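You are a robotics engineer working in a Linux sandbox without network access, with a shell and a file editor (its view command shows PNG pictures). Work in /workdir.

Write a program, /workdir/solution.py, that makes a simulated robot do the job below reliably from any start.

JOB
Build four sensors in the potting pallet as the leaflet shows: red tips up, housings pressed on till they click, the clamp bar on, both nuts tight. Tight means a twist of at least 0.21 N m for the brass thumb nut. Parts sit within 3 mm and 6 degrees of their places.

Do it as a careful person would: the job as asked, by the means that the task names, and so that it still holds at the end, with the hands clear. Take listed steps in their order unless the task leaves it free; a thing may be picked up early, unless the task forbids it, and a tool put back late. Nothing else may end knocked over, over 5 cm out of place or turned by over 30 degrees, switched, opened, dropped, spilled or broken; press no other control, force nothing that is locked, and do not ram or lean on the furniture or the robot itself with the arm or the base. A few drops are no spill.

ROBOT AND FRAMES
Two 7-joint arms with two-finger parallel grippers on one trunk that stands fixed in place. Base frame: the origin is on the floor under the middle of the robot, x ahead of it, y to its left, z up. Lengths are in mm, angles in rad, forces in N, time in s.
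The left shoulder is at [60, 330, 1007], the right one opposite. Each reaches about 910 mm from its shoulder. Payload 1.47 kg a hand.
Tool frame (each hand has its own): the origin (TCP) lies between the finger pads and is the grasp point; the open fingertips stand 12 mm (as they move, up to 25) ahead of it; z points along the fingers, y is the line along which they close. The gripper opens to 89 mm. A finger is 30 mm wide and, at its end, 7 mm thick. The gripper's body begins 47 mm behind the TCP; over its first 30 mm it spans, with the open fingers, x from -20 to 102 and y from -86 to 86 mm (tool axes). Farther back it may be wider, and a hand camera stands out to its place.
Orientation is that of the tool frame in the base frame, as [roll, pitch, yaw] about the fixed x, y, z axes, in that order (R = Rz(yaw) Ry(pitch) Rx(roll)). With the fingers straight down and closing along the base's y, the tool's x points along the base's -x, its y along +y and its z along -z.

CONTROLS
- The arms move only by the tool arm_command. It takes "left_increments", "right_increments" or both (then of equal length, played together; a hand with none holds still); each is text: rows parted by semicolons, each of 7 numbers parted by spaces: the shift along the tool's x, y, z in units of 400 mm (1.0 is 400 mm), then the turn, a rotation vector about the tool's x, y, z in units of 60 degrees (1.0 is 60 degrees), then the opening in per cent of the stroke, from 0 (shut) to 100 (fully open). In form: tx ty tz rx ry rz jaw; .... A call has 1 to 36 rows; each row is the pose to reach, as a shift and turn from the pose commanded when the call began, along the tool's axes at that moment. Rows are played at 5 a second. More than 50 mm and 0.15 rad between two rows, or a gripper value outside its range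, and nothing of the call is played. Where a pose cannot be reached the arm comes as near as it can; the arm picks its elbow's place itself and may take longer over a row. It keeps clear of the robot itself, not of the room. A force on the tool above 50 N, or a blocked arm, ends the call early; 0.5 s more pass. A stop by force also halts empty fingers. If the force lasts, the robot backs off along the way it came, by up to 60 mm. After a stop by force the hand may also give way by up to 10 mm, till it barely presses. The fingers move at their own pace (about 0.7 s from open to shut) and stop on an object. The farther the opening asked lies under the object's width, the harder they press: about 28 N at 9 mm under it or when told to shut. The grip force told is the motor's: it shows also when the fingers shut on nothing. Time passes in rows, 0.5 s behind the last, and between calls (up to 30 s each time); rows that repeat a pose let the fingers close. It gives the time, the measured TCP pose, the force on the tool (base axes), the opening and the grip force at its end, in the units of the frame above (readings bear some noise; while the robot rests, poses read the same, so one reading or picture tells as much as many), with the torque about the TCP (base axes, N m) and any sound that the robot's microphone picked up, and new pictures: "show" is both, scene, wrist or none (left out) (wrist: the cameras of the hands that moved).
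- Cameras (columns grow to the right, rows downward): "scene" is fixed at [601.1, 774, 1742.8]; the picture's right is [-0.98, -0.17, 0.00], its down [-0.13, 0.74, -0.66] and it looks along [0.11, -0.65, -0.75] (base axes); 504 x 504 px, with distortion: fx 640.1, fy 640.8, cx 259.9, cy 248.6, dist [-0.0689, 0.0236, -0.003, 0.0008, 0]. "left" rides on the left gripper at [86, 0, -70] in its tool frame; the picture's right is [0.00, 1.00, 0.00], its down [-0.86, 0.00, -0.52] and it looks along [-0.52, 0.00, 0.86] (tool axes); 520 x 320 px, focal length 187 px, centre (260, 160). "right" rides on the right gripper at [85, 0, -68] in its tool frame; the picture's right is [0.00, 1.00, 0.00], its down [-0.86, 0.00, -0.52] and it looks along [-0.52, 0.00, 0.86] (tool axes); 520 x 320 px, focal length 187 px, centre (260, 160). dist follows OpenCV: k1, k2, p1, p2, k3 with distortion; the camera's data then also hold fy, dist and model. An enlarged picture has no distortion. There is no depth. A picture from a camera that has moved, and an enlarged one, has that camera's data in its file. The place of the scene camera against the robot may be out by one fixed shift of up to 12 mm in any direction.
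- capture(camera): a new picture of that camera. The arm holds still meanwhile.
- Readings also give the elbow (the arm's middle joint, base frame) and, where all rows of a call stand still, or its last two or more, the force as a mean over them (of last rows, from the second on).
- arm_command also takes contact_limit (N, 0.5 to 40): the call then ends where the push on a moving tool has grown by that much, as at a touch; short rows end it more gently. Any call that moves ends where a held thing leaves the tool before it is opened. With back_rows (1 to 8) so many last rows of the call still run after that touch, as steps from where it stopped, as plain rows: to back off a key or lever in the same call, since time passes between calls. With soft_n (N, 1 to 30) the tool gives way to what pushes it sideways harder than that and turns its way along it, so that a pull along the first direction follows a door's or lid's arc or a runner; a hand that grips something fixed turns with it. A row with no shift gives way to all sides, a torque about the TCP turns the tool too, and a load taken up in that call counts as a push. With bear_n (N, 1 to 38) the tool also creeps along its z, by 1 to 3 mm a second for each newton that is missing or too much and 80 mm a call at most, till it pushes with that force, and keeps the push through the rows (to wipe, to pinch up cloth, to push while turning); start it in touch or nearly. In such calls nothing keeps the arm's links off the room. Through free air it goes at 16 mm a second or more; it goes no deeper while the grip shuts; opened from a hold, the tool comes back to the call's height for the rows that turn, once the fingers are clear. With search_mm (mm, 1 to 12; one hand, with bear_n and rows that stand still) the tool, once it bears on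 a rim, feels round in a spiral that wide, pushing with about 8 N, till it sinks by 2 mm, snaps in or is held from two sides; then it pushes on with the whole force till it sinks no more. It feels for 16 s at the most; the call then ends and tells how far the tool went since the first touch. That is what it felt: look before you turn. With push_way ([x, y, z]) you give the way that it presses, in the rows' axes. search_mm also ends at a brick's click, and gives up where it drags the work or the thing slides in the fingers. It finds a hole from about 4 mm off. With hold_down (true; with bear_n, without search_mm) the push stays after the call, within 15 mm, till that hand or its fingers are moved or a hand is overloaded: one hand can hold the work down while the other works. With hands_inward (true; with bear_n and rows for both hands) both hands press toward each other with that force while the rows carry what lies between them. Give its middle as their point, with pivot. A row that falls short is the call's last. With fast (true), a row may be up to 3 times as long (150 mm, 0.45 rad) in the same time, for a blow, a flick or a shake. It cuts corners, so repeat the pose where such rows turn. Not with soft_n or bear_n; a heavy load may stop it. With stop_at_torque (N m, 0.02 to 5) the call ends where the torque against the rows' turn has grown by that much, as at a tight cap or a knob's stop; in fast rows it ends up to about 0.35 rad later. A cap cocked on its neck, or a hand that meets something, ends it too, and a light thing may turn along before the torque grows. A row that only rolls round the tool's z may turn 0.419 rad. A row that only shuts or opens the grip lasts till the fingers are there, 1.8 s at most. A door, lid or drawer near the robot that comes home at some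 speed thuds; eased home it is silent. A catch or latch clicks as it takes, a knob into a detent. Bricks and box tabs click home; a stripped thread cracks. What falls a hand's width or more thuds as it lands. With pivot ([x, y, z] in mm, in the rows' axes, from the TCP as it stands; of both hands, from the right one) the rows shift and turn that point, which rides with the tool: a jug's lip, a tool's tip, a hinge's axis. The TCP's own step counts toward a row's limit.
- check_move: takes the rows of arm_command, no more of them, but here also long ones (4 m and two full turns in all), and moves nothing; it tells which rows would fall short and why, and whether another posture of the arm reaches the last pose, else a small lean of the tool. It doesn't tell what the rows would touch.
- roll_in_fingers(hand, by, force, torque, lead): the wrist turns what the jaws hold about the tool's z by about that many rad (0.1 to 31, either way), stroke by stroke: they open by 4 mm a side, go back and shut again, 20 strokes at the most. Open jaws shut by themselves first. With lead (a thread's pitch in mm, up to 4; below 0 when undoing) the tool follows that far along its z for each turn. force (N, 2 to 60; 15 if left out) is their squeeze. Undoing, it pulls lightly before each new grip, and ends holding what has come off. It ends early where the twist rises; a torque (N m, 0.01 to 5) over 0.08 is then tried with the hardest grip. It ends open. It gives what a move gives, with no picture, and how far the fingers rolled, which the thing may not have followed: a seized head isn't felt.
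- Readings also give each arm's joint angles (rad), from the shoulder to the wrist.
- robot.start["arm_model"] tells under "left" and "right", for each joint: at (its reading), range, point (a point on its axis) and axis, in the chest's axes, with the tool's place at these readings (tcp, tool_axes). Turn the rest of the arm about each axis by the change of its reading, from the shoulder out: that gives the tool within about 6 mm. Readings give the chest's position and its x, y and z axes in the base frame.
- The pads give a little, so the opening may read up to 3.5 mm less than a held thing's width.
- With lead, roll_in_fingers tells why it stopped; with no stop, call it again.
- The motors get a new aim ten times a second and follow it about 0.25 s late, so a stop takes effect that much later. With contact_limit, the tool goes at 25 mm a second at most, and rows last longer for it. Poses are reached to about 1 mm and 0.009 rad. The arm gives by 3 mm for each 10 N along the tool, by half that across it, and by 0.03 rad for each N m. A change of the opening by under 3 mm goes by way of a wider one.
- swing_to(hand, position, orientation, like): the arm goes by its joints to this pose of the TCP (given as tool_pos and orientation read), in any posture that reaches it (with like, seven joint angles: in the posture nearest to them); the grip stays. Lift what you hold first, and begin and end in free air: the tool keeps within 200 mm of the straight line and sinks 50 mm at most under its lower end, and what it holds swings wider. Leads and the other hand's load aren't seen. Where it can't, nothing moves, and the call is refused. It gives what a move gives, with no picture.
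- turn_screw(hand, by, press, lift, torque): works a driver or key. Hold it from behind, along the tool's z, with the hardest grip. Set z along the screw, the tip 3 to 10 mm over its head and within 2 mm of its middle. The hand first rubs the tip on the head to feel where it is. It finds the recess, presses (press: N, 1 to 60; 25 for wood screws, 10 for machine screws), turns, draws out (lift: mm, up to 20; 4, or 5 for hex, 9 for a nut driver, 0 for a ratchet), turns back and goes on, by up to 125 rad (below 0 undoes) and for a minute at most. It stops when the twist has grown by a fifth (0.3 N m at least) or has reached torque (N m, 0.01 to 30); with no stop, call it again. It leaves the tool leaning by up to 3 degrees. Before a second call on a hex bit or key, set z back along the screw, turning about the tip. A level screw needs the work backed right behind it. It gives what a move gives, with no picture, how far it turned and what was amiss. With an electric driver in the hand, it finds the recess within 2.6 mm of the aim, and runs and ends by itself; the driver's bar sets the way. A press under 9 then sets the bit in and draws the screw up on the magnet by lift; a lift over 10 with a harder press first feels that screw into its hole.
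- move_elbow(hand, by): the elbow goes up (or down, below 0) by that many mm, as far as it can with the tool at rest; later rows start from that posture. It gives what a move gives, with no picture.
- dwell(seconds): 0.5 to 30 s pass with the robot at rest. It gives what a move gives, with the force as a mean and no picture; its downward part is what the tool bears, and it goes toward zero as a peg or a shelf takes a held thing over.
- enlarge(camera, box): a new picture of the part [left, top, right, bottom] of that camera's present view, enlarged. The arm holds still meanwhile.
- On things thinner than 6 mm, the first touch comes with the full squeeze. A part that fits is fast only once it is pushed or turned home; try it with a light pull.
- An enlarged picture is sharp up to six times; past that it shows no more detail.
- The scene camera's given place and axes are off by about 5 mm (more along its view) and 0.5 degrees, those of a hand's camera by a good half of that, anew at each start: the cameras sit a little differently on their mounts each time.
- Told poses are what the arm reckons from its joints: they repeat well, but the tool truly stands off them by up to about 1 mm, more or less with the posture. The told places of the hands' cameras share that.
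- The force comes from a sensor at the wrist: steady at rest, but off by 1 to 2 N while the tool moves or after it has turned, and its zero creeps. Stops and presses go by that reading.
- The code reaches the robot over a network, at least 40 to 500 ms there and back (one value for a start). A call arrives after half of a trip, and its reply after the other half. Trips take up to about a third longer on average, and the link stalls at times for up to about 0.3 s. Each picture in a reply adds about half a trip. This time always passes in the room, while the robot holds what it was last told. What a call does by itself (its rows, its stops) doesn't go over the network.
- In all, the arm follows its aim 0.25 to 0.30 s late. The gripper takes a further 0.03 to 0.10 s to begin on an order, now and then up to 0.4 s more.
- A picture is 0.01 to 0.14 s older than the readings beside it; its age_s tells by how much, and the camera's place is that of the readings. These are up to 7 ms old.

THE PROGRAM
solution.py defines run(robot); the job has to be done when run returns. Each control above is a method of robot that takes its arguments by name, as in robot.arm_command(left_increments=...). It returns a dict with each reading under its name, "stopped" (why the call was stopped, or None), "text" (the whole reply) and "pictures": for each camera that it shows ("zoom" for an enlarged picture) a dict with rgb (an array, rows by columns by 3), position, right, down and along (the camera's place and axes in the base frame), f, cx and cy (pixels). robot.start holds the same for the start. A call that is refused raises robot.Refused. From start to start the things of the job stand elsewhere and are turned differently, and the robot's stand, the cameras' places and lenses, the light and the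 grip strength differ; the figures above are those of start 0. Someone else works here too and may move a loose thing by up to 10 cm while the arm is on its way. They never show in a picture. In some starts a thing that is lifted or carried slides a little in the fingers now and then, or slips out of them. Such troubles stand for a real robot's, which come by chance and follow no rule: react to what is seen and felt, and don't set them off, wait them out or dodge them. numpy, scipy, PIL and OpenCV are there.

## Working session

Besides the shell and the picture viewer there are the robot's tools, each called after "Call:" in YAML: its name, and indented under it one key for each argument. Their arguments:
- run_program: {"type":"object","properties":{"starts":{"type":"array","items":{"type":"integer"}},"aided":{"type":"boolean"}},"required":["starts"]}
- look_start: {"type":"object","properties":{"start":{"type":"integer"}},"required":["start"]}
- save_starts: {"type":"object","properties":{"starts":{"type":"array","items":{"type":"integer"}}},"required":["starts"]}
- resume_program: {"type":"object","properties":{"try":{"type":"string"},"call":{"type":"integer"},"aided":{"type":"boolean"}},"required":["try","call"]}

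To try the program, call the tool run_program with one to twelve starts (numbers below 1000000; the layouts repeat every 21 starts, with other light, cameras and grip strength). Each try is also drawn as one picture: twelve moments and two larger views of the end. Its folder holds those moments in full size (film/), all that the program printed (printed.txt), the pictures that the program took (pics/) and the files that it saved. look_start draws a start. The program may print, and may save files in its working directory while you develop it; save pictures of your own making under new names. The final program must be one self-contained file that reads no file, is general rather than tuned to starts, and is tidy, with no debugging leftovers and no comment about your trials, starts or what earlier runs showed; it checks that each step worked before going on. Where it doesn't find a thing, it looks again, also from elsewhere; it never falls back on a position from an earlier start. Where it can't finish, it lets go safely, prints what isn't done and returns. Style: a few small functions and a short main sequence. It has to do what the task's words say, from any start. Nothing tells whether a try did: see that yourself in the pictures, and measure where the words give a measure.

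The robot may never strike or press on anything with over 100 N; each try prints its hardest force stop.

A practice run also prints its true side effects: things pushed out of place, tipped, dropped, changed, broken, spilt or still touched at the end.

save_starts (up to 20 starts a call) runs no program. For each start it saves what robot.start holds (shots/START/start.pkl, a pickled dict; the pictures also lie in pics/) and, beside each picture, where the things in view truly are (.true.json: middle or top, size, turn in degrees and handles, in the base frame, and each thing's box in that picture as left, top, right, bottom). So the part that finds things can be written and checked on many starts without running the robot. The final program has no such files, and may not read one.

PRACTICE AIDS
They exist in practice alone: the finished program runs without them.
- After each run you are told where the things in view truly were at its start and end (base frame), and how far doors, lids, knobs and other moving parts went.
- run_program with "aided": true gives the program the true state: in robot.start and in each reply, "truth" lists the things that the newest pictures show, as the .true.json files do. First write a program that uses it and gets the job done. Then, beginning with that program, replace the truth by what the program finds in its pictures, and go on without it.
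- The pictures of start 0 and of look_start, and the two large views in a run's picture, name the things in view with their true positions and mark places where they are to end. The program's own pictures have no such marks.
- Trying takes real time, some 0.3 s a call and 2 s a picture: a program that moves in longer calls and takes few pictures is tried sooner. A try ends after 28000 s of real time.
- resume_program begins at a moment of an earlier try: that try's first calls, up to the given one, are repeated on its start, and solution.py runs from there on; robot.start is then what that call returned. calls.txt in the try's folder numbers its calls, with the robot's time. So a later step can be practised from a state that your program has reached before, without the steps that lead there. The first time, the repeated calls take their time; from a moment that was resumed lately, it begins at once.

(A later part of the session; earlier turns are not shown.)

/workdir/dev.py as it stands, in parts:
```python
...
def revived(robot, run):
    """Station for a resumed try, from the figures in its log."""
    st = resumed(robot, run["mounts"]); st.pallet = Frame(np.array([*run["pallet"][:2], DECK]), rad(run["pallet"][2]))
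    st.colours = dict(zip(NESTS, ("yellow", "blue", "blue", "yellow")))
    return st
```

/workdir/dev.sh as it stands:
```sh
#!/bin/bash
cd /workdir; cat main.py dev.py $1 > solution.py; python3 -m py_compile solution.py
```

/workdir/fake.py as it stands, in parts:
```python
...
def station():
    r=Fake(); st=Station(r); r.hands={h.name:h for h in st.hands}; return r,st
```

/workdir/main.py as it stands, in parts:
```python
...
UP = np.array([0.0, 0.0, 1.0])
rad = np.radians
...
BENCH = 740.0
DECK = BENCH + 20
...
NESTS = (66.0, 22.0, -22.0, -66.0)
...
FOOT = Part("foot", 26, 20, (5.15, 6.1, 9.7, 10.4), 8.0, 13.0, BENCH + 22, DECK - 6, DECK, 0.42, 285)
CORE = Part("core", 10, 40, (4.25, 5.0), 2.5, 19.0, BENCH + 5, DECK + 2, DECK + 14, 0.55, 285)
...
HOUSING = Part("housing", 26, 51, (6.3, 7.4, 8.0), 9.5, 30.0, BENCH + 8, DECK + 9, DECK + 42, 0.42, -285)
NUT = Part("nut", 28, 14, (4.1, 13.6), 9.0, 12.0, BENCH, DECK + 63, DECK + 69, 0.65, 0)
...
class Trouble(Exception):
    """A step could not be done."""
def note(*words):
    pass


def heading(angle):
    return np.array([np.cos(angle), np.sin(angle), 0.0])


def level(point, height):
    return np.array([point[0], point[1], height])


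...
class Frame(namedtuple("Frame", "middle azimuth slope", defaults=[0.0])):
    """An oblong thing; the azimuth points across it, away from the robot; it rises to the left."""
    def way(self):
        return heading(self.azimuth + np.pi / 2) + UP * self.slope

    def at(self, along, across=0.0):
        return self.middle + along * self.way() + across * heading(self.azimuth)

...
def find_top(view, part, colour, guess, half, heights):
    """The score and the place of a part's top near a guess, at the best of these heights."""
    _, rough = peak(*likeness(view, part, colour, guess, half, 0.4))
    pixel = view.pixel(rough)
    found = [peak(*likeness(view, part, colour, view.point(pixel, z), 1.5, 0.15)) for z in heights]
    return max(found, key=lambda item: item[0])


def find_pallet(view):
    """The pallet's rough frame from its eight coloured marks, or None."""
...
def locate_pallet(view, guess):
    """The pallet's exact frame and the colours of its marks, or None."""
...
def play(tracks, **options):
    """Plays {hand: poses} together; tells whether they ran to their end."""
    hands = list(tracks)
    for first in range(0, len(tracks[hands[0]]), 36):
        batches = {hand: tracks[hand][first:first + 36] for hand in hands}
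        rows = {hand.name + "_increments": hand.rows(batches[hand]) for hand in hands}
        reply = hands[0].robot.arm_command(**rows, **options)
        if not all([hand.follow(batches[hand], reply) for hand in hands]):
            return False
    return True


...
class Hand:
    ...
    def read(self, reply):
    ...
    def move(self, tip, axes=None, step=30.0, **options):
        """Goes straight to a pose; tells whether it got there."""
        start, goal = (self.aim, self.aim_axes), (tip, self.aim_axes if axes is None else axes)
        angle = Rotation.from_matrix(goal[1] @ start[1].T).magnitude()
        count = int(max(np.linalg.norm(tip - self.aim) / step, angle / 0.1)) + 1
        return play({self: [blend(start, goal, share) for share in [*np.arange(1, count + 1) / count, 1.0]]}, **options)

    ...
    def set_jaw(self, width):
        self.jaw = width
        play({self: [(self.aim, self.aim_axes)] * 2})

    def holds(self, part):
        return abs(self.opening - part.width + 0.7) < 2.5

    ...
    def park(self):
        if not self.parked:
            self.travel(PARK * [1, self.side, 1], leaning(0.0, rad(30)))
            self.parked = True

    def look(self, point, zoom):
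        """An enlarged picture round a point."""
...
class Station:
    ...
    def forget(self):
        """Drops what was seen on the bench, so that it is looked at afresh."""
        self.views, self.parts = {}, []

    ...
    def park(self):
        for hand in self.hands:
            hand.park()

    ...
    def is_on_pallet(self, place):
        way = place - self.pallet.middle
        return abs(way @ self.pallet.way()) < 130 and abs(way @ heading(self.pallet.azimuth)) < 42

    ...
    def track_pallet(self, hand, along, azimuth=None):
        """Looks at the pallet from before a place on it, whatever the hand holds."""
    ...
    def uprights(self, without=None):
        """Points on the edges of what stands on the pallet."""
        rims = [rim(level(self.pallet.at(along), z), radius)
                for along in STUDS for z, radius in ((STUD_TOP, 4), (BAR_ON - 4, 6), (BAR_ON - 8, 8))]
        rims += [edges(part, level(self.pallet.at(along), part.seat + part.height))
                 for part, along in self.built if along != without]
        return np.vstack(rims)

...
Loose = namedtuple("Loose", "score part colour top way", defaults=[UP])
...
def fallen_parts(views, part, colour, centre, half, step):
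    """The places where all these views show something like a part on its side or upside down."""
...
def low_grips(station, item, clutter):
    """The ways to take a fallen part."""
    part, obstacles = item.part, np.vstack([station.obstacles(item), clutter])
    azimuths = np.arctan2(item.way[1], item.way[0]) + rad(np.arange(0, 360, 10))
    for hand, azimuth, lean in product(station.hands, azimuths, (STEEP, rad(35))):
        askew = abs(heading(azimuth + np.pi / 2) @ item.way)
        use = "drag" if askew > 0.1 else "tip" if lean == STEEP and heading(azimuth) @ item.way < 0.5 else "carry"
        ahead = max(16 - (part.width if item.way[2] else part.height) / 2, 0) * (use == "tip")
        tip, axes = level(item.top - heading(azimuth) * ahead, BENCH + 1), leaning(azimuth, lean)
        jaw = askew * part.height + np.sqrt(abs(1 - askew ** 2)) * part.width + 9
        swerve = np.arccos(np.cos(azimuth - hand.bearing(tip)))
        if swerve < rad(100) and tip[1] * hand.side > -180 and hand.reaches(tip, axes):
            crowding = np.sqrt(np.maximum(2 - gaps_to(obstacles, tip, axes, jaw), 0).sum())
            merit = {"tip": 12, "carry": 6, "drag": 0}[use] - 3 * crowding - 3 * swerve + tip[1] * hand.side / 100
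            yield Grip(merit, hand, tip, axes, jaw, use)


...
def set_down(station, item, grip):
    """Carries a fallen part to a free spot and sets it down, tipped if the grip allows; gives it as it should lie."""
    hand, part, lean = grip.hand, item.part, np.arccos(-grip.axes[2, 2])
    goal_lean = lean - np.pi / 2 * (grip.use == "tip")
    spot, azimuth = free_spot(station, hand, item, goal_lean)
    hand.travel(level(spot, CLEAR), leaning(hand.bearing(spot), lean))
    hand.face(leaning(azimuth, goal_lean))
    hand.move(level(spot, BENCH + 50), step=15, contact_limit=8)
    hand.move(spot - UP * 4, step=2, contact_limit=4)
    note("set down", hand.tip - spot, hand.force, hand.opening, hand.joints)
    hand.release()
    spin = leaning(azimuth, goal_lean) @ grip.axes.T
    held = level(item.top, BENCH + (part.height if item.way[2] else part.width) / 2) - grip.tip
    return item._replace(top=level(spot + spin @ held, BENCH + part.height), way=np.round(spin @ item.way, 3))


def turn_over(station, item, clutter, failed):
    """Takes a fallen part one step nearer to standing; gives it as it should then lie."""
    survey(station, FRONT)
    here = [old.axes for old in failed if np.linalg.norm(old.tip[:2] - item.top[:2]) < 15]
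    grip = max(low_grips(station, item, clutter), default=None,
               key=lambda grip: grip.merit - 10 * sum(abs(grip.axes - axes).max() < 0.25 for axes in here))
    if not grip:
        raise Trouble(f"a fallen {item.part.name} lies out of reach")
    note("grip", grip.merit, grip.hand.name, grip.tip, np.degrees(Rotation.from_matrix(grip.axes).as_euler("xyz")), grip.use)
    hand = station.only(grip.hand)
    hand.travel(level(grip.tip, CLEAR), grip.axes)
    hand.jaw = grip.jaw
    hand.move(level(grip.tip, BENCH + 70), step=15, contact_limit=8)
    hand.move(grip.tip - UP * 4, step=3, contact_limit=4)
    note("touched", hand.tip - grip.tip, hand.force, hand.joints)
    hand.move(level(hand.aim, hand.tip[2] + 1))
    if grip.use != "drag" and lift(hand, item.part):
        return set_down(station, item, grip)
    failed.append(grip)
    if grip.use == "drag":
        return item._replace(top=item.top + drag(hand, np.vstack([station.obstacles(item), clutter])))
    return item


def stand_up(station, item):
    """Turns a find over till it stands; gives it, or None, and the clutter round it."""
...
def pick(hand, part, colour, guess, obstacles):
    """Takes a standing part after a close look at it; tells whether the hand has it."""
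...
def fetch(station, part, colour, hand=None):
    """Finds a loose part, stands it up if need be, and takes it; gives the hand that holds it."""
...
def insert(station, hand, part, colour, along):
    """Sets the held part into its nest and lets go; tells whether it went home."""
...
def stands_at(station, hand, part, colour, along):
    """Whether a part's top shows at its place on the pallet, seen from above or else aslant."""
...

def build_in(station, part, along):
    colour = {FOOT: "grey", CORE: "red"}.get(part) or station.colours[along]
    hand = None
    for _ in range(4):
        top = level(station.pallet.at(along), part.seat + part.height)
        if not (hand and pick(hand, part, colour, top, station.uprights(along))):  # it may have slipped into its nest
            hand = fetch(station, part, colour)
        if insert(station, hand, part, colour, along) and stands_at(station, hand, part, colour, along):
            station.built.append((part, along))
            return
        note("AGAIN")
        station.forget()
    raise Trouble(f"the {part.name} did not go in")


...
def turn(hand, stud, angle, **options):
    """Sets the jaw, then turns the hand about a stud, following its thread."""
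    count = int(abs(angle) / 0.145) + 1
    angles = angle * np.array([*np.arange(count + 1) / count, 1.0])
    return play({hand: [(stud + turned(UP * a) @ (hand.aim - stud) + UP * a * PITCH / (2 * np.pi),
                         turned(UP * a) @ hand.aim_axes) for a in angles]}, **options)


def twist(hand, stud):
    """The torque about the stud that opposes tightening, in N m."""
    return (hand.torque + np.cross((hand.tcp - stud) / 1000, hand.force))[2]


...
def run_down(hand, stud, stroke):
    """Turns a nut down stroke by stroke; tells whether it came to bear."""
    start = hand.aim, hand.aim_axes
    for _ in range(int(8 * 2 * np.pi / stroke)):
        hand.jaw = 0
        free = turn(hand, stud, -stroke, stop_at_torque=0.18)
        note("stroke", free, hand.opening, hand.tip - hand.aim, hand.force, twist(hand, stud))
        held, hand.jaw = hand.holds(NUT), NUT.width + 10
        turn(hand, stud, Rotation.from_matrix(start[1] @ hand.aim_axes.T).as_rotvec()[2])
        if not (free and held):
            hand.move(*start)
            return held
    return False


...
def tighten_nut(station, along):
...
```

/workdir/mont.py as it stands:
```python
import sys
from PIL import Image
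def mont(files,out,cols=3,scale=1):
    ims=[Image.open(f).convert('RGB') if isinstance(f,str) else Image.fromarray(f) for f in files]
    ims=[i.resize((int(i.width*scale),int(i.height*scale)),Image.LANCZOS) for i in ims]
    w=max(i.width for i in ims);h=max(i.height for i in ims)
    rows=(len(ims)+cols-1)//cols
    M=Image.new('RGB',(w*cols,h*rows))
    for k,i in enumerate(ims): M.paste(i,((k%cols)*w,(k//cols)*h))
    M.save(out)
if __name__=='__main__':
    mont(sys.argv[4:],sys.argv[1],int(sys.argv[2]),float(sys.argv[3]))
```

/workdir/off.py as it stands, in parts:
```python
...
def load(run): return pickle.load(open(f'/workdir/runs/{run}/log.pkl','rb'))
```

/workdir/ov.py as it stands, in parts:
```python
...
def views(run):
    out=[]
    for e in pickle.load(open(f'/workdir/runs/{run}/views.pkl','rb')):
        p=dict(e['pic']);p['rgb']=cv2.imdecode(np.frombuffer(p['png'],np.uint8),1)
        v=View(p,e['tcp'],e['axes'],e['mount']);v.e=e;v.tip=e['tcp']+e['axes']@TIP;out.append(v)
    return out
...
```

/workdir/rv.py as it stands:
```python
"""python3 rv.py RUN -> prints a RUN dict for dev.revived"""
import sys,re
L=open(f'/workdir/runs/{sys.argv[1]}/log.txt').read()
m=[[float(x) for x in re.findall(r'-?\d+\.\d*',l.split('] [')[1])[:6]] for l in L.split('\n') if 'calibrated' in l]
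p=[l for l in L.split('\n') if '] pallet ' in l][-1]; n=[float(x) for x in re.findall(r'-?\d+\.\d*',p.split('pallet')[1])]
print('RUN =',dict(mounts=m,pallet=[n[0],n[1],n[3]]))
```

```bash
cd /workdir && sed -n 174,215p runs/038_start25/log.txt | cut -c1-400; for r in runs/034_start* runs/038_start*; do echo $r; grep -n "stop_at\|torque\|wring\|STEP.*nut" $r/log.txt | cut -c1-230 | sed 's/arm_command//' ; done
```

```text
[543 t973 v98]   >> arm_command stopped in row 11 (left hand): the torque grew by the amount asked; the commanded pose is now the measured one
[543 t973 v98] stroke False 27.20 [0. 0. 0.] [ 2.3 -0.1 -0.1] -0.20
[546 t979 v98] STEP fitting nut 2
[551 t987 v99] examine nut [635.54  23.87 754.  ] [0. 0. 1.] -> 0.71 [635.92  23.82 754.  ] [0. 0. 1.] standing 0.71
[553 t995 v99] hub [ 0.31 -0.34 -0.1 ] [0.3 0.  0.4]
[558 t1003 v100] pick nut brass 0.78 [638.05  22.39 754.  ] [ 2.13 -1.43 -0.  ] 0.00
[561 t1010 v100] gripped 27.20 [637.8   22.66 742.09] [ 0.1 -0.3  0.1] 28.50
[565 t1016 v101] pallet 4 [753.11   6.9  760.  ] 5.99 0.13
[568 t1020 v102] in hand nut 0.67 [0.36 0.16 0.  ] 27.20
[570 t1024 v102] lowered -0.43 [ 0.3 -0.1  0.2] False
[576 t1032 v103] seen nut 0.62 [-0.07 -0.3   0.  ]
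[579 t1036 v104] pallet 4 [754.07   6.73 760.  ] 5.85 0.31
[582 t1046 v104] stroke True 27.50 [-1.66  0.34  0.65] [-5.2 -0.5  1. ] 0.03
[584 t1054 v104]   >> arm_command stopped in row 11 (right hand): the torque grew by the amount asked; the commanded pose is now the measured one
[584 t1054 v104] stroke False 27.20 [0. 0. 0.] [-2.8 -1.1 -0.3] 0.00
[587 t1060 v104] STEP tightening nut 1
[591 t1066 v105] pallet 4 [751.6    8.46 760.  ] 6.09 0.23
[594 t1074 v105]   >> arm_command stopped in row 4 (left hand): the torque grew by the amount asked; the commanded pose is now the measured one
[594 t1074 v105] stroke False 27.20 [0. 0. 0.] [ 0.7 -0.2  0.5] -0.03
[614 t1099 v105] wring -0.01 [ 0.    0.18  0.21  0.14  0.12  0.17  0.1   0.1   0.09  0.03 -0.01  0.01  0.14  0.18  0.27  0.28  0.31] 27.50 28.00
[616 t1102 v105] STEP tightening nut 2
[620 t1107 v106] pallet 4 [754.03   6.86 760.  ] 6.11 0.29
[623 t1117 v106] stroke True 27.20 [-0.88  0.15  0.77] [-5.4 -0.7  1.2] 0.03
[625 t1125 v106]   >> arm_command stopped in row 11 (right hand): the torque grew by the amount asked; the commanded pose is now the measured one
[625 t1125 v106] stroke False 27.20 [0. 0. 0.] [-1.   0.6  0.3] -0.01
[654 t1162 v106] wring 0.00 [0.   0.04 0.04 0.02 0.02 0.02 0.04 0.04 0.02 0.03 0.04 0.04 0.04 0.04 0.03 0.03 0.03 0.03 0.04 0.04 0.03 0.03 0.04 0.04 0.04 0.07] 28.20 28.00
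[658 t1167 v107] pallet 4 [754.29   6.6  760.  ] 6.15 0.25
[661 t1176 v107]   >> arm_command stopped in row 11 (right hand): the torque grew by the amount asked; the commanded pose is now the measured one
[661 t1176 v107] stroke False 27.50 [0. 0. 0.] [-1.2  0.2  0.4] -0.00
[690 t1213 v107] wring 0.00 [0.   0.03 0.03 0.01 0.04 0.03 0.02 0.04 0.05 0.03 0.03 0.04 0.03 0.02 0.03 0.03 0.03 0.02 0.02 0.03 0.03 0.04 0.07 0.06 0.18 0.17] 27.20 27.50
[694 t1218 v108] pallet 4 [754.31   7.33 760.  ] 6.28 0.40
[697 t1226 v108]   >> arm_command stopped in row 10 (right hand): the torque grew by the amount asked; the commanded pose is now the measured one
[697 t1226 v108] stroke False 27.20 [0. 0. 0.] [ 0.4  1.5 -0.5] -0.02
[726 t1264 v108] wring 0.00 [0.   0.02 0.02 0.02 0.02 0.02 0.03 0.03 0.03 0.02 0.02 0.03 0.03 0.02 0.02 0.04 0.01 0.02 0.03 0.04 0.01 0.04 0.04 0.03 0.03 0.06] 27.20 28.10
[730 t1269 v109] pallet 4 [754.16   7.07 760.  ] 6.35 0.33
[733 t1279 v109] stroke True 27.20 [-0.63 -0.21  0.57] [-3.6 -0.7 -0.5] 0.05
[735 t1286 v109]   >> arm_command stopped in row 11 (right hand): the torque grew by the amount asked; the commanded pose is now the measured one
[735 t1286 v109] stroke False 27.20 [0. 0. 0.] [-0.2 -1.4 -0.6] -0.01
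[764 t1324 v109] wring 0.02 [ 0.   -0.    0.01  0.02  0.01  0.03  0.01 -0.    0.01  0.01  0.01  0.01 -0.    0.02 -0.01 -0.   -0.    0.01  0.01  0.    0.01 -0.    0.01  0.   -0.   -0.  ] 28.20 28.30
runs/034_start17
153:[493 t877 v90] STEP fitting nut 1
181:[565 t1107 v98]   >>  stopped in row 13 (left hand): the torque grew by the amount asked; the commanded pose is now the measured one
183:[568 t1113 v98] STEP fitting nut 2
210:[637 t1329 v104]   >>  stopped in row 12 (right hand): the torque grew by the amount asked; the commanded pose is now the measured one
212:[640 t1335 v104] STEP tightening nut 1
214:[647 t1349 v105]   >>  stopped in row 3 (left hand): the torque grew by the amount asked; the commanded pose is now the measured one
216:[655 t1361 v105] wring 0.00 [0.   0.13 0.19 0.2  0.34] 27.30 27.70
217:[657 t1364 v105] STEP tightening nut 2
219:[664 t1377 v106]   >>  stopped in row 3 (right hand): the torque grew by the amount asked; the commanded pose is now the measured one
221:[685 t1406 v106] wring 0.01 [ 0.    0.24  0.21  0.16  0.15  0.13  0.15  0.11  0.06  0.06  0.02 -0.03  0.03  0.06  0.15  0.17  0.27  0.34] 27.30 27.90
runs/034_start18
152:[495 t903 v90] STEP fitting nut 1
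182:[573 t1153 v98]   >>  stopped in row 12 (left hand): the torque grew by the amount asked; the commanded pose is now the measured one
184:[576 t1160 v98] STEP fitting nut 2
211:[645 t1381 v104]   >>  stopped in row 11 (right hand): the torque grew by the amount asked; the commanded pose is now the measured one
213:[648 t1387 v104] STEP tightening nut 1
215:[655 t1404 v105]   >>  stopped in row 5 (left hand): the torque grew by the amount asked; the commanded pose is now the measured one
217:[677 t1435 v105] wring 0.01 [ 0.    0.22  0.21  0.16  0.11  0.15  0.12  0.09  0.04  0.08  0.07 -0.01 -0.01  0.07  0.19  0.16  0.25  0.26  0.34] 27.70 24.80
218:[679 t1438 v105] STEP tightening nut 2
220:[686 t1452 v106]   >>  stopped in row 4 (right hand): the torque grew by the amount asked; the commanded pose is now the measured one
222:[706 t1480 v106] wring 0.00 [0.   0.2  0.16 0.12 0.12 0.08 0.08 0.09 0.06 0.04 0.   0.03 0.13 0.21 0.21 0.23 0.29] 27.40 24.80
runs/034_start20
runs/034_start33
runs/034_start34
157:[485 t852 v87] STEP fitting nut 1
185:[557 t1085 v95]   >>  stopped in row 14 (left hand): the torque grew by the amount asked; the commanded pose is now the measured one
187:[560 t1092 v95] STEP fitting nut 2
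202:[605 t1197 v101]   >>  stopped in row 11 (right hand): the torque grew by the amount asked; the commanded pose is now the measured one
204:[608 t1203 v101] STEP tightening nut 1
206:[615 t1219 v102]   >>  stopped in row 3 (left hand): the torque grew by the amount asked; the commanded pose is now the measured one
208:[627 t1235 v102] wring -0.01 [0.   0.1  0.09 0.07 0.06 0.14 0.23 0.29 0.3 ] 27.40 26.30
209:[629 t1239 v102] STEP tightening nut 2
211:[636 t1256 v103]   >>  stopped in row 11 (right hand): the torque grew by the amount asked; the commanded pose is now the measured one
213:[665 t1296 v103] wring 0.01 [ 0.    0.    0.02  0.04  0.03  0.02  0.04  0.04  0.04  0.04  0.04  0.04  0.03  0.02  0.03  0.01  0.02  0.02  0.03  0.02 -0.03  0.03  0.01  0.03  0.03  0.03] 27.70 25.70
219:[680 t1346 v104]   >>  stopped in row 13 (right hand): the torque grew by the amount asked; the commanded pose is now the measured one
221:[709 t1386 v104] wring 0.01 [ 0.    0.   -0.01 -0.    0.02  0.01 -0.    0.02  0.03  0.01  0.01  0.02  0.    0.02  0.02  0.01  0.04 -0.    0.02  0.01  0.01 -0.    0.02  0.01  0.03  0.03] 27.40 26.00
228:[726 t1444 v105]   >>  stopped in row 11 (right hand): the torque grew by the amount asked; the commanded pose is now the measured one
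230:[755 t1483 v105] wring -0.03 [0.   0.02 0.04 0.04 0.03 0.04 0.05 0.03 0.04 0.04 0.05 0.04 0.06 0.06 0.07 0.03 0.02 0.05 0.05 0.05 0.07 0.03 0.05 0.04 0.02 0.05] 28.10 25.50
234:[766 t1514 v106]   >>  stopped in row 7 (right hand): the torque grew by the amount asked; the commanded pose is now the measured one
236:[785 t1540 v106] wring 0.00 [0.   0.2  0.19 0.14 0.18 0.1  0.09 0.12 0.09 0.06 0.08 0.15 0.23 0.25 0.25 0.39] 27.40 25.70
runs/034_start35
144:[474 t781 v90] STEP fitting nut 1
172:[548 t1006 v98]   >>  stopped in row 12 (left hand): the torque grew by the amount asked; the commanded pose is now the measured one
174:[551 t1012 v98] STEP fitting nut 2
201:[622 t1228 v104]   >>  stopped in row 14 (right hand): the torque grew by the amount asked; the commanded pose is now the measured one
203:[625 t1234 v104] STEP tightening nut 1
205:[632 t1249 v105]   >>  stopped in row 4 (left hand): the torque grew by the amount asked; the commanded pose is now the measured one
207:[661 t1286 v105] wring 0.02 [ 0.    0.17  0.19  0.14  0.2   0.16  0.09  0.06  0.16  0.12  0.09  0.06 -0.01  0.01 -0.05  0.01  0.16  0.22  0.16  0.24  0.27  0.24  0.26  0.29  0.17  0.1 ] 27.90 27.90
208:[663 t1289 v105] STEP tightening nut 2
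210:[670 t1302 v106]   >>  stopped in row 3 (right hand): the torque grew by the amount asked; the commanded pose is now the measured one
212:[699 t1338 v106] wring 0.00 [ 0.    0.1   0.06  0.05  0.04 -0.01  0.02  0.05  0.16  0.23  0.17  0.2   0.23  0.19  0.22  0.09  0.2   0.13  0.2   0.16  0.13  0.14  0.04  0.04  0.07  0.01] 27.50 27.70
214:[706 t1350 v107]   >>  stopped in row 4 (right hand): the torque grew by the amount asked; the commanded pose is now the measured one
216:[722 t1370 v107] wring -0.02 [0.   0.2  0.14 0.09 0.08 0.07 0.05 0.03 0.06 0.14 0.2  0.22 0.32] 27.30 27.90
runs/038_start22
runs/038_start23
150:[485 t769 v90] STEP fitting nut 1
178:[560 t994 v98]   >>  stopped in row 12 (left hand): the torque grew by the amount asked; the commanded pose is now the measured one
180:[563 t1000 v98] STEP fitting nut 2
209:[636 t1217 v104]   >>  stopped in row 13 (right hand): the torque grew by the amount asked; the commanded pose is now the measured one
211:[639 t1223 v104] STEP tightening nut 1
213:[646 t1238 v105]   >>  stopped in row 4 (left hand): the torque grew by the amount asked; the commanded pose is now the measured one
215:[651 t1244 v105] wring 0.03 [0.   0.33] 27.20 27.80
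216:[653 t1247 v105] STEP tightening nut 2
218:[660 t1260 v106]   >>  stopped in row 3 (right hand): the torque grew by the amount asked; the commanded pose is now the measured one
220:[689 t1296 v106] wring -0.01 [ 0.    0.05  0.    0.09  0.13  0.17  0.27  0.29  0.26  0.25  0.28  0.27  0.21  0.26  0.22  0.18  0.19  0.19  0.13  0.16  0.16  0.13  0.1   0.05 -0.03 -0.02] 27.20 27.80
runs/038_start24
146:[481 t779 v90] STEP fitting nut 1
174:[557 t1014 v98]   >>  stopped in row 14 (left hand): the torque grew by the amount asked; the commanded pose is now the measured one
176:[560 t1020 v98] STEP fitting nut 2
203:[630 t1235 v104]   >>  stopped in row 14 (right hand): the torque grew by the amount asked; the commanded pose is now the measured one
205:[633 t1242 v104] STEP tightening nut 1
207:[640 t1255 v105]   >>  stopped in row 3 (left hand): the torque grew by the amount asked; the commanded pose is now the measured one
209:[669 t1292 v105] wring 0.01 [ 0.    0.09  0.04  0.03 -0.03  0.01  0.11  0.17  0.27  0.25  0.26  0.28  0.22  0.2   0.2   0.23  0.19  0.1   0.09  0.15  0.11  0.12  0.04  0.04  0.02 -0.03] 27.60 27.50
210:[671 t1296 v105] STEP tightening nut 2
212:[678 t1307 v106]   >>  stopped in row 3 (right hand): the torque grew by the amount asked; the commanded pose is now the measured one
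214:[707 t1344 v106] wring -0.00 [ 0.    0.06  0.05 -0.02 -0.01  0.07  0.16  0.2   0.23  0.26  0.25  0.28  0.19  0.23  0.21  0.19  0.15  0.18  0.13  0.13  0.1   0.09  0.06  0.05  0.   -0.03] 27.20 28.40
runs/038_start25
146:[471 t751 v90] STEP fitting nut 1
174:[543 t973 v98]   >>  stopped in row 11 (left hand): the torque grew by the amount asked; the commanded pose is now the measured one
176:[546 t979 v98] STEP fitting nut 2
187:[584 t1054 v104]   >>  stopped in row 11 (right hand): the torque grew by the amount asked; the commanded pose is now the measured one
189:[587 t1060 v104] STEP tightening nut 1
191:[594 t1074 v105]   >>  stopped in row 4 (left hand): the torque grew by the amount asked; the commanded pose is now the measured one
193:[614 t1099 v105] wring -0.01 [ 0.    0.18  0.21  0.14  0.12  0.17  0.1   0.1   0.09  0.03 -0.01  0.01  0.14  0.18  0.27  0.28  0.31] 27.50 28.00
194:[616 t1102 v105] STEP tightening nut 2
197:[625 t1125 v106]   >>  stopped in row 11 (right hand): the torque grew by the amount asked; the commanded pose is now the measured one
199:[654 t1162 v106] wring 0.00 [0.   0.04 0.04 0.02 0.02 0.02 0.04 0.04 0.02 0.03 0.04 0.04 0.04 0.04 0.03 0.03 0.03 0.03 0.04 0.04 0.03 0.03 0.04 0.04 0.04 0.07] 28.20 28.00
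201:[661 t1176 v107]   >>  stopped in row 11 (right hand): the torque grew by the amount asked; the commanded pose is now the measured one
203:[690 t1213 v107] wring 0.00 [0.   0.03 0.03 0.01 0.04 0.03 0.02 0.04 0.05 0.03 0.03 0.04 0.03 0.02 0.03 0.03 0.03 0.02 0.02 0.03 0.03 0.04 0.07 0.06 0.18 0.17] 27.20 27.50
205:[697 t1226 v108]   >>  stopped in row 10 (right hand): the torque grew by the amount asked; the commanded pose is now the measured one
207:[726 t1264 v108] wring 0.00 [0.   0.02 0.02 0.02 0.02 0.02 0.03 0.03 0.03 0.02 0.02 0.03 0.03 0.02 0.02 0.04 0.01 0.02 0.03 0.04 0.01 0.04 0.04 0.03 0.03 0.06] 27.20 28.10
210:[735 t1286 v109]   >>  stopped in row 11 (right hand): the torque grew by the amount asked; the commanded pose is now the measured one
212:[764 t1324 v109] wring 0.02 [ 0.   -0.    0.01  0.02  0.01  0.03  0.01 -0.    0.01  0.01  0.01  0.01 -0.    0.02 -0.01 -0.   -0.    0.01  0.01  0.    0.01 -0.    0.01  0.   -0.   -0.  ] 28.20 28.30
runs/038_start30
159:[535 t845 v106] STEP fitting nut 1
187:[607 t1060 v114]   >>  stopped in row 13 (left hand): the torque grew by the amount asked; the commanded pose is now the measured one
189:[610 t1066 v114] STEP fitting nut 2
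216:[679 t1272 v120]   >>  stopped in row 12 (right hand): the torque grew by the amount asked; the commanded pose is now the measured one
218:[682 t1278 v120] STEP tightening nut 1
220:[689 t1291 v121]   >>  stopped in row 3 (left hand): the torque grew by the amount asked; the commanded pose is now the measured one
222:[698 t1302 v121] wring -0.00 [0.   0.17 0.21 0.2  0.29 0.32] 27.30 28.00
223:[700 t1305 v121] STEP tightening nut 2
225:[707 t1319 v122]   >>  stopped in row 4 (right hand): the torque grew by the amount asked; the commanded pose is now the measured one
227:[712 t1326 v122] wring -0.01 [0.   0.35] 27.60 28.10
runs/038_start41
```

```bash
cd /workdir && cat ov.py; sed -n 1,60p runs/038_start22/log.txt | cut -c1-200; grep -n -A2 "AGAIN" runs/0{17,21,23,34,38}_start*/log.txt | grep "pick" | cut -c1-200
```

```text
import pickle,numpy as np,cv2,glob,sys
from mont import mont
import main
from main import *
np.set_printoptions(precision=2,suppress=True,linewidth=200,legacy='1.25')
def views(run):
    out=[]
    for e in pickle.load(open(f'/workdir/runs/{run}/views.pkl','rb')):
        p=dict(e['pic']);p['rgb']=cv2.imdecode(np.frombuffer(p['png'],np.uint8),1)
        v=View(p,e['tcp'],e['axes'],e['mount']);v.e=e;v.tip=e['tcp']+e['axes']@TIP;out.append(v)
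    return out
if __name__=='__main__':
    V=views(sys.argv[1]);mont([V[int(i)].picture['rgb'] for i in sys.argv[4:]],'/tmp/m.png',int(sys.argv[2]),float(sys.argv[3]))
def profile(v,c,rmax=15):
    r=np.arange(1,rmax,0.1);a=np.linspace(0,2*np.pi,120,endpoint=False)
    P=c+np.stack([r[:,None]*np.cos(a),r[:,None]*np.sin(a),0*r[:,None]*a],-1)
    im=cv2.remap(v.picture['rgb'].astype(np.float32),(v.pixel(P)-.5).astype(np.float32),None,cv2.INTER_LINEAR)
    g=np.linalg.norm(np.gradient(np.log(im+20),axis=0),axis=-1);g=(g/(g+0.05)).mean(1)
    return [(round(r[i],1),round(float(g[i]),2)) for i in range(2,len(r)-2) if g[i]==g[i-2:i+3].max() and g[i]>0.3]
[0 t0 v-1] STEP finding the pallet
[34 t47 v5] calibrated left [8, 8, 8, 8, 8] [ 1.14 -2.09  0.29  0.81 -0.13  0.26  4.21  0.95 -0.45  0.45] 0.07
[68 t93 v11] calibrated right [8, 8, 8, 8, 8] [ 0.    0.4  -6.56  0.28 -0.16  0.44 -1.51 -0.1  -0.53  0.34] 0.06
[74 t103 v12] pallet 8 [753.07  17.5  760.  ] 2.32 0.25
[76 t108 v12] STEP foot 4
[81 t114 v14] survey (680, 285) corr:1.16@709,324,745 foog:1.12@705,218,762 foog:1.09@756,290,762 corr:1.09@684,288,745 nutb:1.09@641,136,740 corr:1.06@735,359,745 foog:1.03@782,325,762 corr:1.02@658,
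[84 t126 v15] pick foot grey 0.54 [704.98 218.53 782.  ] [0.19 0.26 0.  ] 0.00
[87 t132 v15] gripped 26.00 [705.32 218.15 768.81] [-0.3  0.   0.1] 28.20
[92 t138 v16] pallet 8 [753.3   17.37 760.  ] 2.24 0.25
[95 t142 v17] in hand foot 0.64 [-0.26  0.35  0.  ] 26.00
[97 t147 v17] lowered 3.70 [-0.2  0.2 -0.7] False
[97 t147 v17] JAM 3.70
[100 t155 v17] lowered 0.32 [0.  0.5 0.2] False
[104 t159 v18] seen foot 0.36 [-0.37 -0.31  0.  ]
[104 t159 v18] STEP foot 3
[108 t165 v19] pick foot grey 0.38 [756.48 290.07 782.  ] [0.49 0.52 0.  ] 10.00
[111 t171 v19] gripped 25.60 [757.01 289.61 768.8 ] [0.2 0.2 0.2] 27.50
[117 t178 v20] pallet 8 [753.25  17.78 760.  ] 2.34 0.26
[118 t180 v20]   >> arm_command heard: thud
[119 t181 v20]   >> arm_command stopped in row 4 (left hand): the held thing left the tool; the commanded pose is now the measured one
[119 t181 v20] AGAIN
[120 t183 v20] NOTE fell short left [-1.11  1.33 -6.09] [0.3 0.1 0.1] [ 0.29  0.73  0.15  1.58 -0.5   0.06  0.39]
[124 t187 v21] pick foot grey 0.13 [757.11  -5.33 774.  ] [ 2.96 -1.14  0.  ] 0.00
[130 t193 v23] survey (680, 285) corr:1.12@709,323,745 nutb:1.11@641,135,740 corr:1.10@684,288,745 corr:1.08@735,359,745 corr:1.02@658,252,745 foog:1.01@781,325,762 foog:0.83@731,253,762 foog:0.55@744
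[133 t207 v24] pick foot grey 0.41 [782.16 325.82 782.  ] [0.71 1.06 0.  ] 0.00
[136 t213 v24] gripped 26.00 [782.38 325.6  769.97] [-0.1  0.5  0. ] 27.80
[141 t220 v25] pallet 8 [753.37  17.38 760.  ] 2.29 0.25
[144 t224 v26] in hand foot 0.67 [-0.11  0.22 -1.  ] 26.00
[146 t227 v26] NOTE fell short left [ 3.62 -2.73  0.  ] [0.  0.2 0.3] [ 0.4   0.9  -0.01  1.53 -0.49 -0.11  0.46]
[146 t227 v26] lowered 24.73 [0.  0.2 0.3] False
[146 t227 v26] JAM 24.73
[149 t235 v26] lowered 24.30 [-0.2 -0.2  1.6] False
[149 t235 v26] JAM 24.30
[152 t244 v26] lowered 24.12 [0.  0.  1.9] False
[156 t249 v27] pallet 8 [752.81  17.08 760.  ] 2.24 0.22
[159 t253 v28] in hand foot 0.64 [ 1.24 -0.49 -1.  ] 25.60
[161 t256 v28] NOTE fell short left [ 4.03 -2.82  0.  ] [-0.4  0.1  0. ] [ 0.52  0.9  -0.15  1.55 -0.41 -0.12  0.52]
[161 t256 v28] lowered 24.57 [-0.4  0.1  0. ] False
[161 t256 v28] JAM 24.57
[164 t264 v28] lowered 24.42 [ 0.2 -0.2  1.8] False
[164 t264 v28] JAM 24.42
[167 t273 v28] lowered 24.00 [ 0.  -0.1  2. ] False
[171 t278 v29] pallet 8 [753.04  17.54 760.  ] 2.23 0.10
[174 t282 v30] in hand foot 0.64 [ 1.28 -0.73 -1.  ] 25.60
[176 t285 v30] NOTE fell short left [ 4.08 -2.88  0.  ] [-0.3  0.2  0.4] [ 0.31  0.91  0.1   1.55 -0.43 -0.12  0.27]
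[176 t285 v30] lowered 24.87 [-0.3  0.2  0.4] False
[176 t285 v30] JAM 24.87
[179 t293 v30] lowered 24.22 [ 0.  -0.1  1.4] False
[179 t293 v30] JAM 24.22
[182 t302 v30] lowered 24.01 [ 0.5 -0.3  2.2] False
[190 t318 v30] AGAIN
[193 t322 v31] pick foot grey 0.13 [756.93  -6.05 774.  ] [ 3.03 -1.61  0.  ] 0.00
[199 t328 v33] survey (680, 285) nutb:1.10@641,135,740 corr:1.10@683,288,745 corr:1.08@709,323,745 corr:1.08@735,359,745 corr:1.04@658,252,745 foog:1.03@782,325,762 foog:0.94@730,253,762 foog:0.57@744
[202 t340 v34] pick foot grey 0.42 [782.31 326.17 782.  ] [0.49 0.78 0.  ] 0.00
[205 t346 v34] gripped 25.60 [782.56 326.2  769.3 ] [ 0.3 -0.2 -0.1] 28.40
[210 t352 v35] pallet 8 [752.85  17.39 760.  ] 2.18 0.18
[213 t356 v36] in hand foot 0.67 [0.26 0.04 0.  ] 25.60
[215 t360 v36] lowered 25.96 [-0.2 -0.1  0.5] False
[215 t360 v36] JAM 25.96
[218 t368 v36] lowered 25.65 [0.2 0.4 1.5] False
runs/021_start8/log.txt-130-[442 t786 v86] pick housing yellow 0.42 [ 786.06 -288.23  799.  ] [1.78 1.1  0.  ] -45.00
runs/038_start22/log.txt-23-[124 t187 v21] pick foot grey 0.13 [757.11  -5.33 774.  ] [ 2.96 -1.14  0.  ] 0.00
runs/038_start22/log.txt-52-[193 t322 v31] pick foot grey 0.13 [756.93  -6.05 774.  ] [ 3.03 -1.61  0.  ] 0.00
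runs/038_start22/log.txt-80-[262 t453 v41] pick foot grey 0.12 [757.05  -6.33 774.  ] [ 3.05 -1.83 -0.  ] 0.00
runs/038_start41/log.txt-114-[400 t685 v75] pick housing blue -0.00 [710.79 -35.03 820.  ] [-14.95 -14.95  -0.  ] 0.00
```

```bash
cd /workdir && python3 ov.py 038_start22 2 1.0 18 20 21 31
```

```text
(no output)
```

View /tmp/m.png

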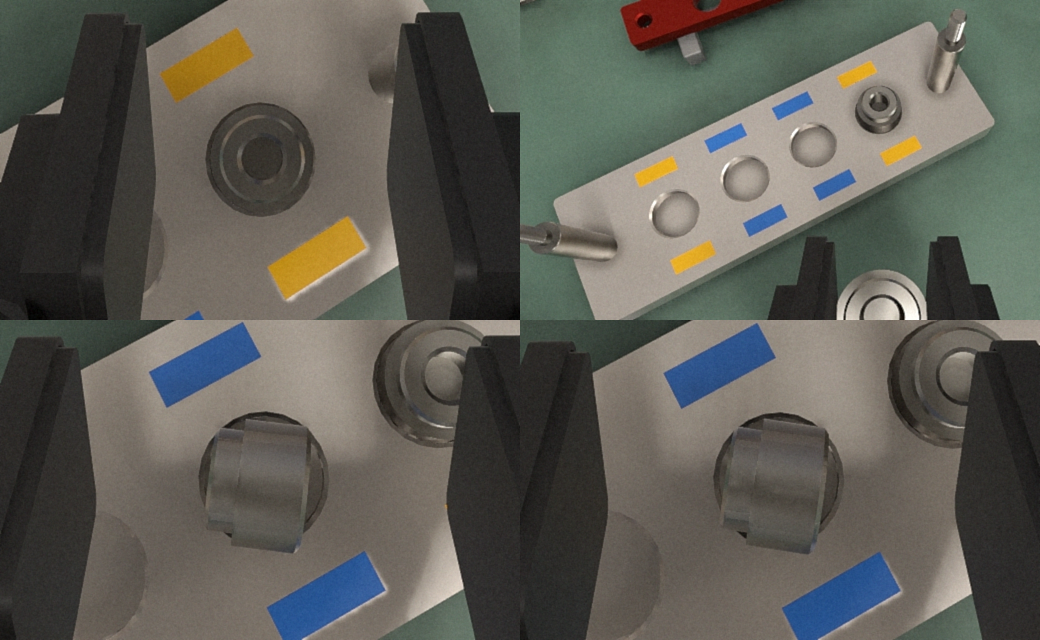

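```bash
cd /workdir && cat > e1.py <<'E'
from ov import *
import re
def best(view, part, colour, guess):
    score, top = find_top(view, part, colour, guess, 18, [guess[2]])
    opts=list(fallen_parts([view], part, colour, guess, 18, 0.6))
    ly=max([o for o in opts if o.way[2]==0],key=lambda o:o.score,default=None); up=max([o for o in opts if o.way[2]<0],key=lambda o:o.score,default=None)
    return score, (ly.score, (ly.top-guess)[:2], ly.way) if ly else None, (up.score,(up.top-guess)[:2]) if up else None
V=views('038_start22'); P=Frame(np.array([753.25,17.78,760]),rad(2.34))
for i in (21,31): print(i,best(V[i],FOOT,'grey',level(P.at(-22),774)))
for run in ['038_start22','038_start23','038_start24','038_start25','038_start30','034_start17','034_start18']:
    V=views(run); L=open(f'runs/{run}/log.txt').read()
    for i,v in enumerate(V[:30]):
        if v.e['by']=='track_pallet':
            p=locate_pallet(v,find_pallet(v))
            if p:
                for a in (66,22):
                    print(run,i,a,best(v,FOOT,'grey',level(p[0].at(a),774)))
                break
E
python3 e1.py 2>&1 | cut -c1-200
```

```text
21 (0.13162783, (0.23678954, array([ 1.06, -0.2 ]), array([0.59, 0.81, 0.  ])), (0.48288924, array([ 0.39, -0.67])))
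31 (0.12849201, (0.24735004, array([-0.09,  0.02]), array([0.59, 0.81, 0.  ])), (0.48101634, array([ 0.13, -0.48])))
038_start22 16 66 (0.15712482, (0.20756108, array([-4.78, -5.09]), array([0.5 , 0.87, 0.  ])), (0.48507893, array([-8.58, -9.79])))
038_start22 16 22 (0.1596986, (0.21026982, array([-4.8 , -2.81]), array([0.59, 0.81, 0.  ])), (0.5027022, array([-8.82, -5.84])))
038_start23 16 66 (0.15251562, (0.20358783, array([-0.47,  2.9 ]), array([-0.95,  0.31,  0.  ])), (0.518583, array([-10.9 ,  -7.12])))
038_start23 16 22 (0.1594652, (0.20408691, array([-5.21, -0.97]), array([0.74, 0.67, 0.  ])), (0.5219671, array([-10.  ,  -3.17])))
038_start24 16 66 (0.15172678, (0.21348172, array([-0.51,  2.88]), array([-0.95,  0.31,  0.  ])), (0.530579, array([-10.36,  -7.88])))
038_start24 16 22 (0.16424416, (0.19785081, array([-8.8 , -2.14]), array([-0.98,  0.21,  0.  ])), (0.57883435, array([-9.75, -3.97])))
038_start25 16 66 (0.16823238, (0.21020398, array([-4.55, -5.95]), array([0.5 , 0.87, 0.  ])), (0.47055393, array([ -8.51, -10.68])))
038_start25 16 22 (0.16772994, (0.20623493, array([-0.47,  2.1 ]), array([-0.98,  0.21,  0.  ])), (0.4679433, array([-8.88, -6.51])))
038_start30 16 66 (0.17745666, (0.20185822, array([-0.38,  2.63]), array([-0.99,  0.1 ,  0.  ])), (0.46251273, array([ -8.54, -10.02])))
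038_start30 16 22 (0.1830927, (0.21441907, array([ 1.32, -1.06]), array([ 0.31, -0.95,  0.  ])), (0.42934388, array([-1.99,  0.05])))
034_start17 16 66 (0.1596185, (0.2111106, array([-0.75,  2.79]), array([-0.98,  0.21,  0.  ])), (0.5276391, array([-9.99, -8.81])))
034_start17 16 22 (0.17804618, (0.20344396, array([3.03, 0.95]), array([0.98, 0.21, 0.  ])), (0.5202817, array([-9.67, -4.93])))
034_start18 19 66 (0.16019541, (0.20290744, array([-0.41,  3.44]), array([-0.95,  0.31,  0.  ])), (0.48534143, array([-9.7 , -9.48])))
034_start18 19 22 (0.16302817, (0.20746124, array([-0.72,  2.37]), array([-0.95,  0.31,  0.  ])), (0.51718915, array([-9.69, -5.5 ])))
```

```bash
cd /workdir && python3 - <<'E'
s=open('main.py').read()
def rep(a,b):
    global s
    assert s.count(a)==1,(a,s.count(a)); s=s.replace(a,b)
rep('''    azimuths = np.arctan2(item.way[1], item.way[0]) + rad(np.arange(0, 360, 10))
''','''    azimuths = np.arctan2(item.way[1], item.way[0]) + rad(np.arange(0, 360, 10))
    ground = DECK if station.is_on_pallet(item.top) else BENCH
''')
rep("level(item.top - heading(azimuth) * ahead, BENCH + 1), leaning","level(item.top - heading(azimuth) * ahead, ground + 1), leaning")
rep("held = level(item.top, BENCH + (part.height if item.way[2] else part.width) / 2) - grip.tip",
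    "held = level(item.top - grip.tip, (part.height if item.way[2] else part.width) / 2 - 1)")
rep("hand.move(level(grip.tip, BENCH + 70), step=15, contact_limit=8)","hand.move(grip.tip + UP * 70, step=15, contact_limit=8)")
rep('''def build_in(station, part, along):
    colour = {FOOT: "grey", CORE: "red"}.get(part) or station.colours[along]
    hand = None
    for _ in range(4):
        top = level(station.pallet.at(along), part.seat + part.height)
        if not (hand and pick(hand, part, colour, top, station.uprights(along))):  # it may have slipped into its nest
            hand = fetch(station, part, colour)
        if insert(station, hand, part, colour, along) and stands_at(station, hand, part, colour, along):
            station.built.append((part, along))
            return
        note("AGAIN")
        station.forget()
    raise Trouble(f"the {part.name} did not go in")
''','''def take_from_nest(station, hand, part, colour, along):
    """Takes up a part that slipped into its nest, if it stands; a foot that may lie there is put on the bench."""
    station.track_pallet(hand, along)
    top = level(station.pallet.at(along), part.seat + part.height)
    if pick(hand, part, colour, top, station.uprights(along)):
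        return True
    if part is FOOT:
        hand.set_jaw(89)
        lying = [item for item in fallen_parts([hand.look(top, 4)], part, colour, top, 3, 0.6) if not item.way[2]]
        item = max(lying, key=lambda item: item.score, default=Loose(0, part, colour, top, -UP))
        note("in nest", item.score, item.top, item.way)
        stand_up(station, turn_over(station, item, np.empty((0, 3)), []))
        station.forget()
    return False


def build_in(station, part, along):
    colour = {FOOT: "grey", CORE: "red"}.get(part) or station.colours[along]
    hand = None
    for _ in range(4):
        if not (hand and take_from_nest(station, hand, part, colour, along)):
            hand = fetch(station, part, colour)
        if insert(station, hand, part, colour, along) and stands_at(station, hand, part, colour, along):
            station.built.append((part, along))
            return
        note("AGAIN")
        station.forget()
    raise Trouble(f"the {part.name} did not go in")
''')
rep('''    """Turns a nut down stroke by stroke; tells whether it came to bear."""
    start = hand.aim, hand.aim_axes
    for _ in range(int(8 * 2 * np.pi / stroke)):
        hand.jaw = 0
        free = turn(hand, stud, -stroke, stop_at_torque=0.18)
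        note("stroke", free, hand.opening, hand.tip - hand.aim, hand.force, twist(hand, stud))
        held, hand.jaw = hand.holds(NUT), NUT.width + 10
        turn(hand, stud, Rotation.from_matrix(start[1] @ hand.aim_axes.T).as_rotvec()[2])
        if not (free and held):
            hand.move(*start)
            return held
    return False
''','''    """Turns a nut down till it stops a stroke at its very start; tells whether it came to bear so."""
    start = hand.aim, hand.aim_axes
    for _ in range(int(8 * 2 * np.pi / stroke)):
        hand.jaw = 0
        free = turn(hand, stud, -stroke, stop_at_torque=0.18)
        angle = Rotation.from_matrix(start[1] @ hand.aim_axes.T).as_rotvec()[2]
        note("stroke", free, np.degrees(angle), hand.opening, hand.tip - hand.aim, hand.force, twist(hand, stud))
        held, hand.jaw = hand.holds(NUT), NUT.width + 10
        turn(hand, stud, angle)
        if not free:
            hand.move(*start)
        if not held or angle < rad(40):
            return held
    return False
''')
open('main.py','w').write(s)
E
python3 rv.py 038_start22; python3 rv.py 038_start25; sed -n 115,123p runs/038_start22/calls.txt | cut -c1-150; sed -n 575,590p runs/038_start25/calls.txt | cut -c1-150
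cat > e2.py <<'E'
import pickle,glob,re,numpy as np
from scipy.spatial.transform import Rotation as R
for run in sorted(glob.glob('runs/03[48]_start*')):
    C=pickle.load(open(run+'/calls.pkl','rb')); by={c['n']:c for c in C}
    out=[]
    for l in open(run+'/log.txt'):
        m=re.match(r'\[(\d+) .*stopped in row (\d+) \((\w+) hand\): the torque',l)
        if m:
            n,h=int(m[1]),m[3]; a=R.from_euler('xyz',by[n][h+'_orientation']); b=R.from_euler('xyz',by[n-1][h+'_orientation'])
            out.append((int(m[2]),round(np.degrees((b*a.inv()).as_rotvec()[2]))))
    print(run,out)
E
python3 e2.py; cat c2.py | head -30
```

```text
RUN = {'mounts': [[1.14, -2.09, 0.29, 0.81, -0.13, 0.26], [0.0, 0.4, -6.56, 0.28, -0.16, 0.44]], 'pallet': [752.87, 17.65, 2.21]}
RUN = {'mounts': [[-1.32, 1.65, -0.03, -0.13, -0.04, 0.01], [5.99, 0.55, -4.4, -0.68, -0.16, -0.1]], 'pallet': [754.16, 7.07, 6.35]}
115 177.3 s swing_to
116 178.3 s arm_command
117 178.3 s enlarge
118 180.0 s arm_command
119 181.2 s arm_command
120 182.6 s arm_command
121 183.6 s arm_command
122 184.6 s swing_to
123 187.1 s arm_command
575 1032.0 s arm_command
576 1032.1 s enlarge
577 1034.4 s arm_command
578 1035.8 s swing_to
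579 1035.9 s enlarge
580 1039.0 s arm_command
581 1041.4 s arm_command
582 1046.4 s arm_command
583 1051.1 s arm_command
584 1054.0 s arm_command
585 1056.8 s arm_command
586 1057.9 s arm_command
587 1059.5 s arm_command
588 1062.6 s arm_command
589 1064.9 s swing_to
590 1066.4 s swing_to
runs/034_start17 [(13, 82), (12, 70), (3, 1), (3, 10)]
runs/034_start18 [(12, 72), (11, 68), (5, 14), (4, 11)]
runs/034_start20 []
runs/034_start33 []
runs/034_start34 [(14, 87), (11, 65), (3, 1), (11, 72), (13, 87), (11, 62), (7, 36)]
runs/034_start35 [(12, 73), (14, 90), (4, 16), (3, 2), (4, 5)]
runs/038_start22 []
runs/038_start23 [(12, 77), (13, 84), (4, 18), (3, 1)]
runs/038_start24 [(14, 92), (14, 88), (3, 1), (3, 1)]
runs/038_start25 [(11, 67), (11, 65), (4, 10), (11, 62), (11, 62), (10, 59), (11, 64)]
runs/038_start30 [(13, 82), (12, 74), (3, 0), (4, 15)]
runs/038_start41 []
import pickle,types
from main import *
L=pickle.load(open('layouts.pkl','rb'))+[([722.5,2,784],-81.2,[874,-62,756],-103)]
st=Station(types.SimpleNamespace(start=pickle.load(open('shots/0/start.pkl','rb'))))
for s,(pc,py,bc,by) in enumerate(L):
    st.pallet=Frame(np.array([pc[0],pc[1],DECK]),rad(py+90)); bar=Frame(np.array([bc[0],bc[1],DECK]),rad(by+90))
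    st.built=[(HOUSING,a) for a in NESTS]
    p=[pinch_hold(st,h,bar) for h in st.hands]
    hs=p if all(p) else [grip_hold(st,bar) or hook_hold(st,bar,-1 if p[0] else 1)]
    print(s,*[f'{h.hand.name} room {h.room:.1f} lean {np.degrees(np.arccos(-h.axes[2,2])):.0f} |' for h in hs])
```

```bash
cd /workdir && sed -i 's/if not held or angle < rad(40):/if not held or angle < rad(25):/' main.py && cat > t15.py <<'E'
RUN = {'mounts': [[1.14, -2.09, 0.29, 0.81, -0.13, 0.26], [0.0, 0.4, -6.56, 0.28, -0.16, 0.44]], 'pallet': [753.25, 17.78, 2.34]}
def trial(robot):
    st = revived(robot, RUN); st.built = [(FOOT, -66.)]; st.right.parked = True
    st.left.jaw = 0
    try:
        print(take_from_nest(st, st.left, FOOT, "grey", -22.))
        for a in (-22., 22., 66.): note("STEP", a); build_in(st, FOOT, a)
        print("feet in")
    except Trouble as t: print(t)
    st.park()
E
cat > t16.py <<'E'
RUN = {'mounts': [[-1.32, 1.65, -0.03, -0.13, -0.04, 0.01], [5.99, 0.55, -4.4, -0.68, -0.16, -0.1]], 'pallet': [754.16, 7.07, 6.35]}
def trial(robot):
    st = revived(robot, RUN); st.built = [(HOUSING, a) for a in NESTS]
    try: tighten_nut(st, -108.)
    except Trouble as t: print(t)
    st.park()
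E
./dev.sh t15.py
```

```text
(no output)
```

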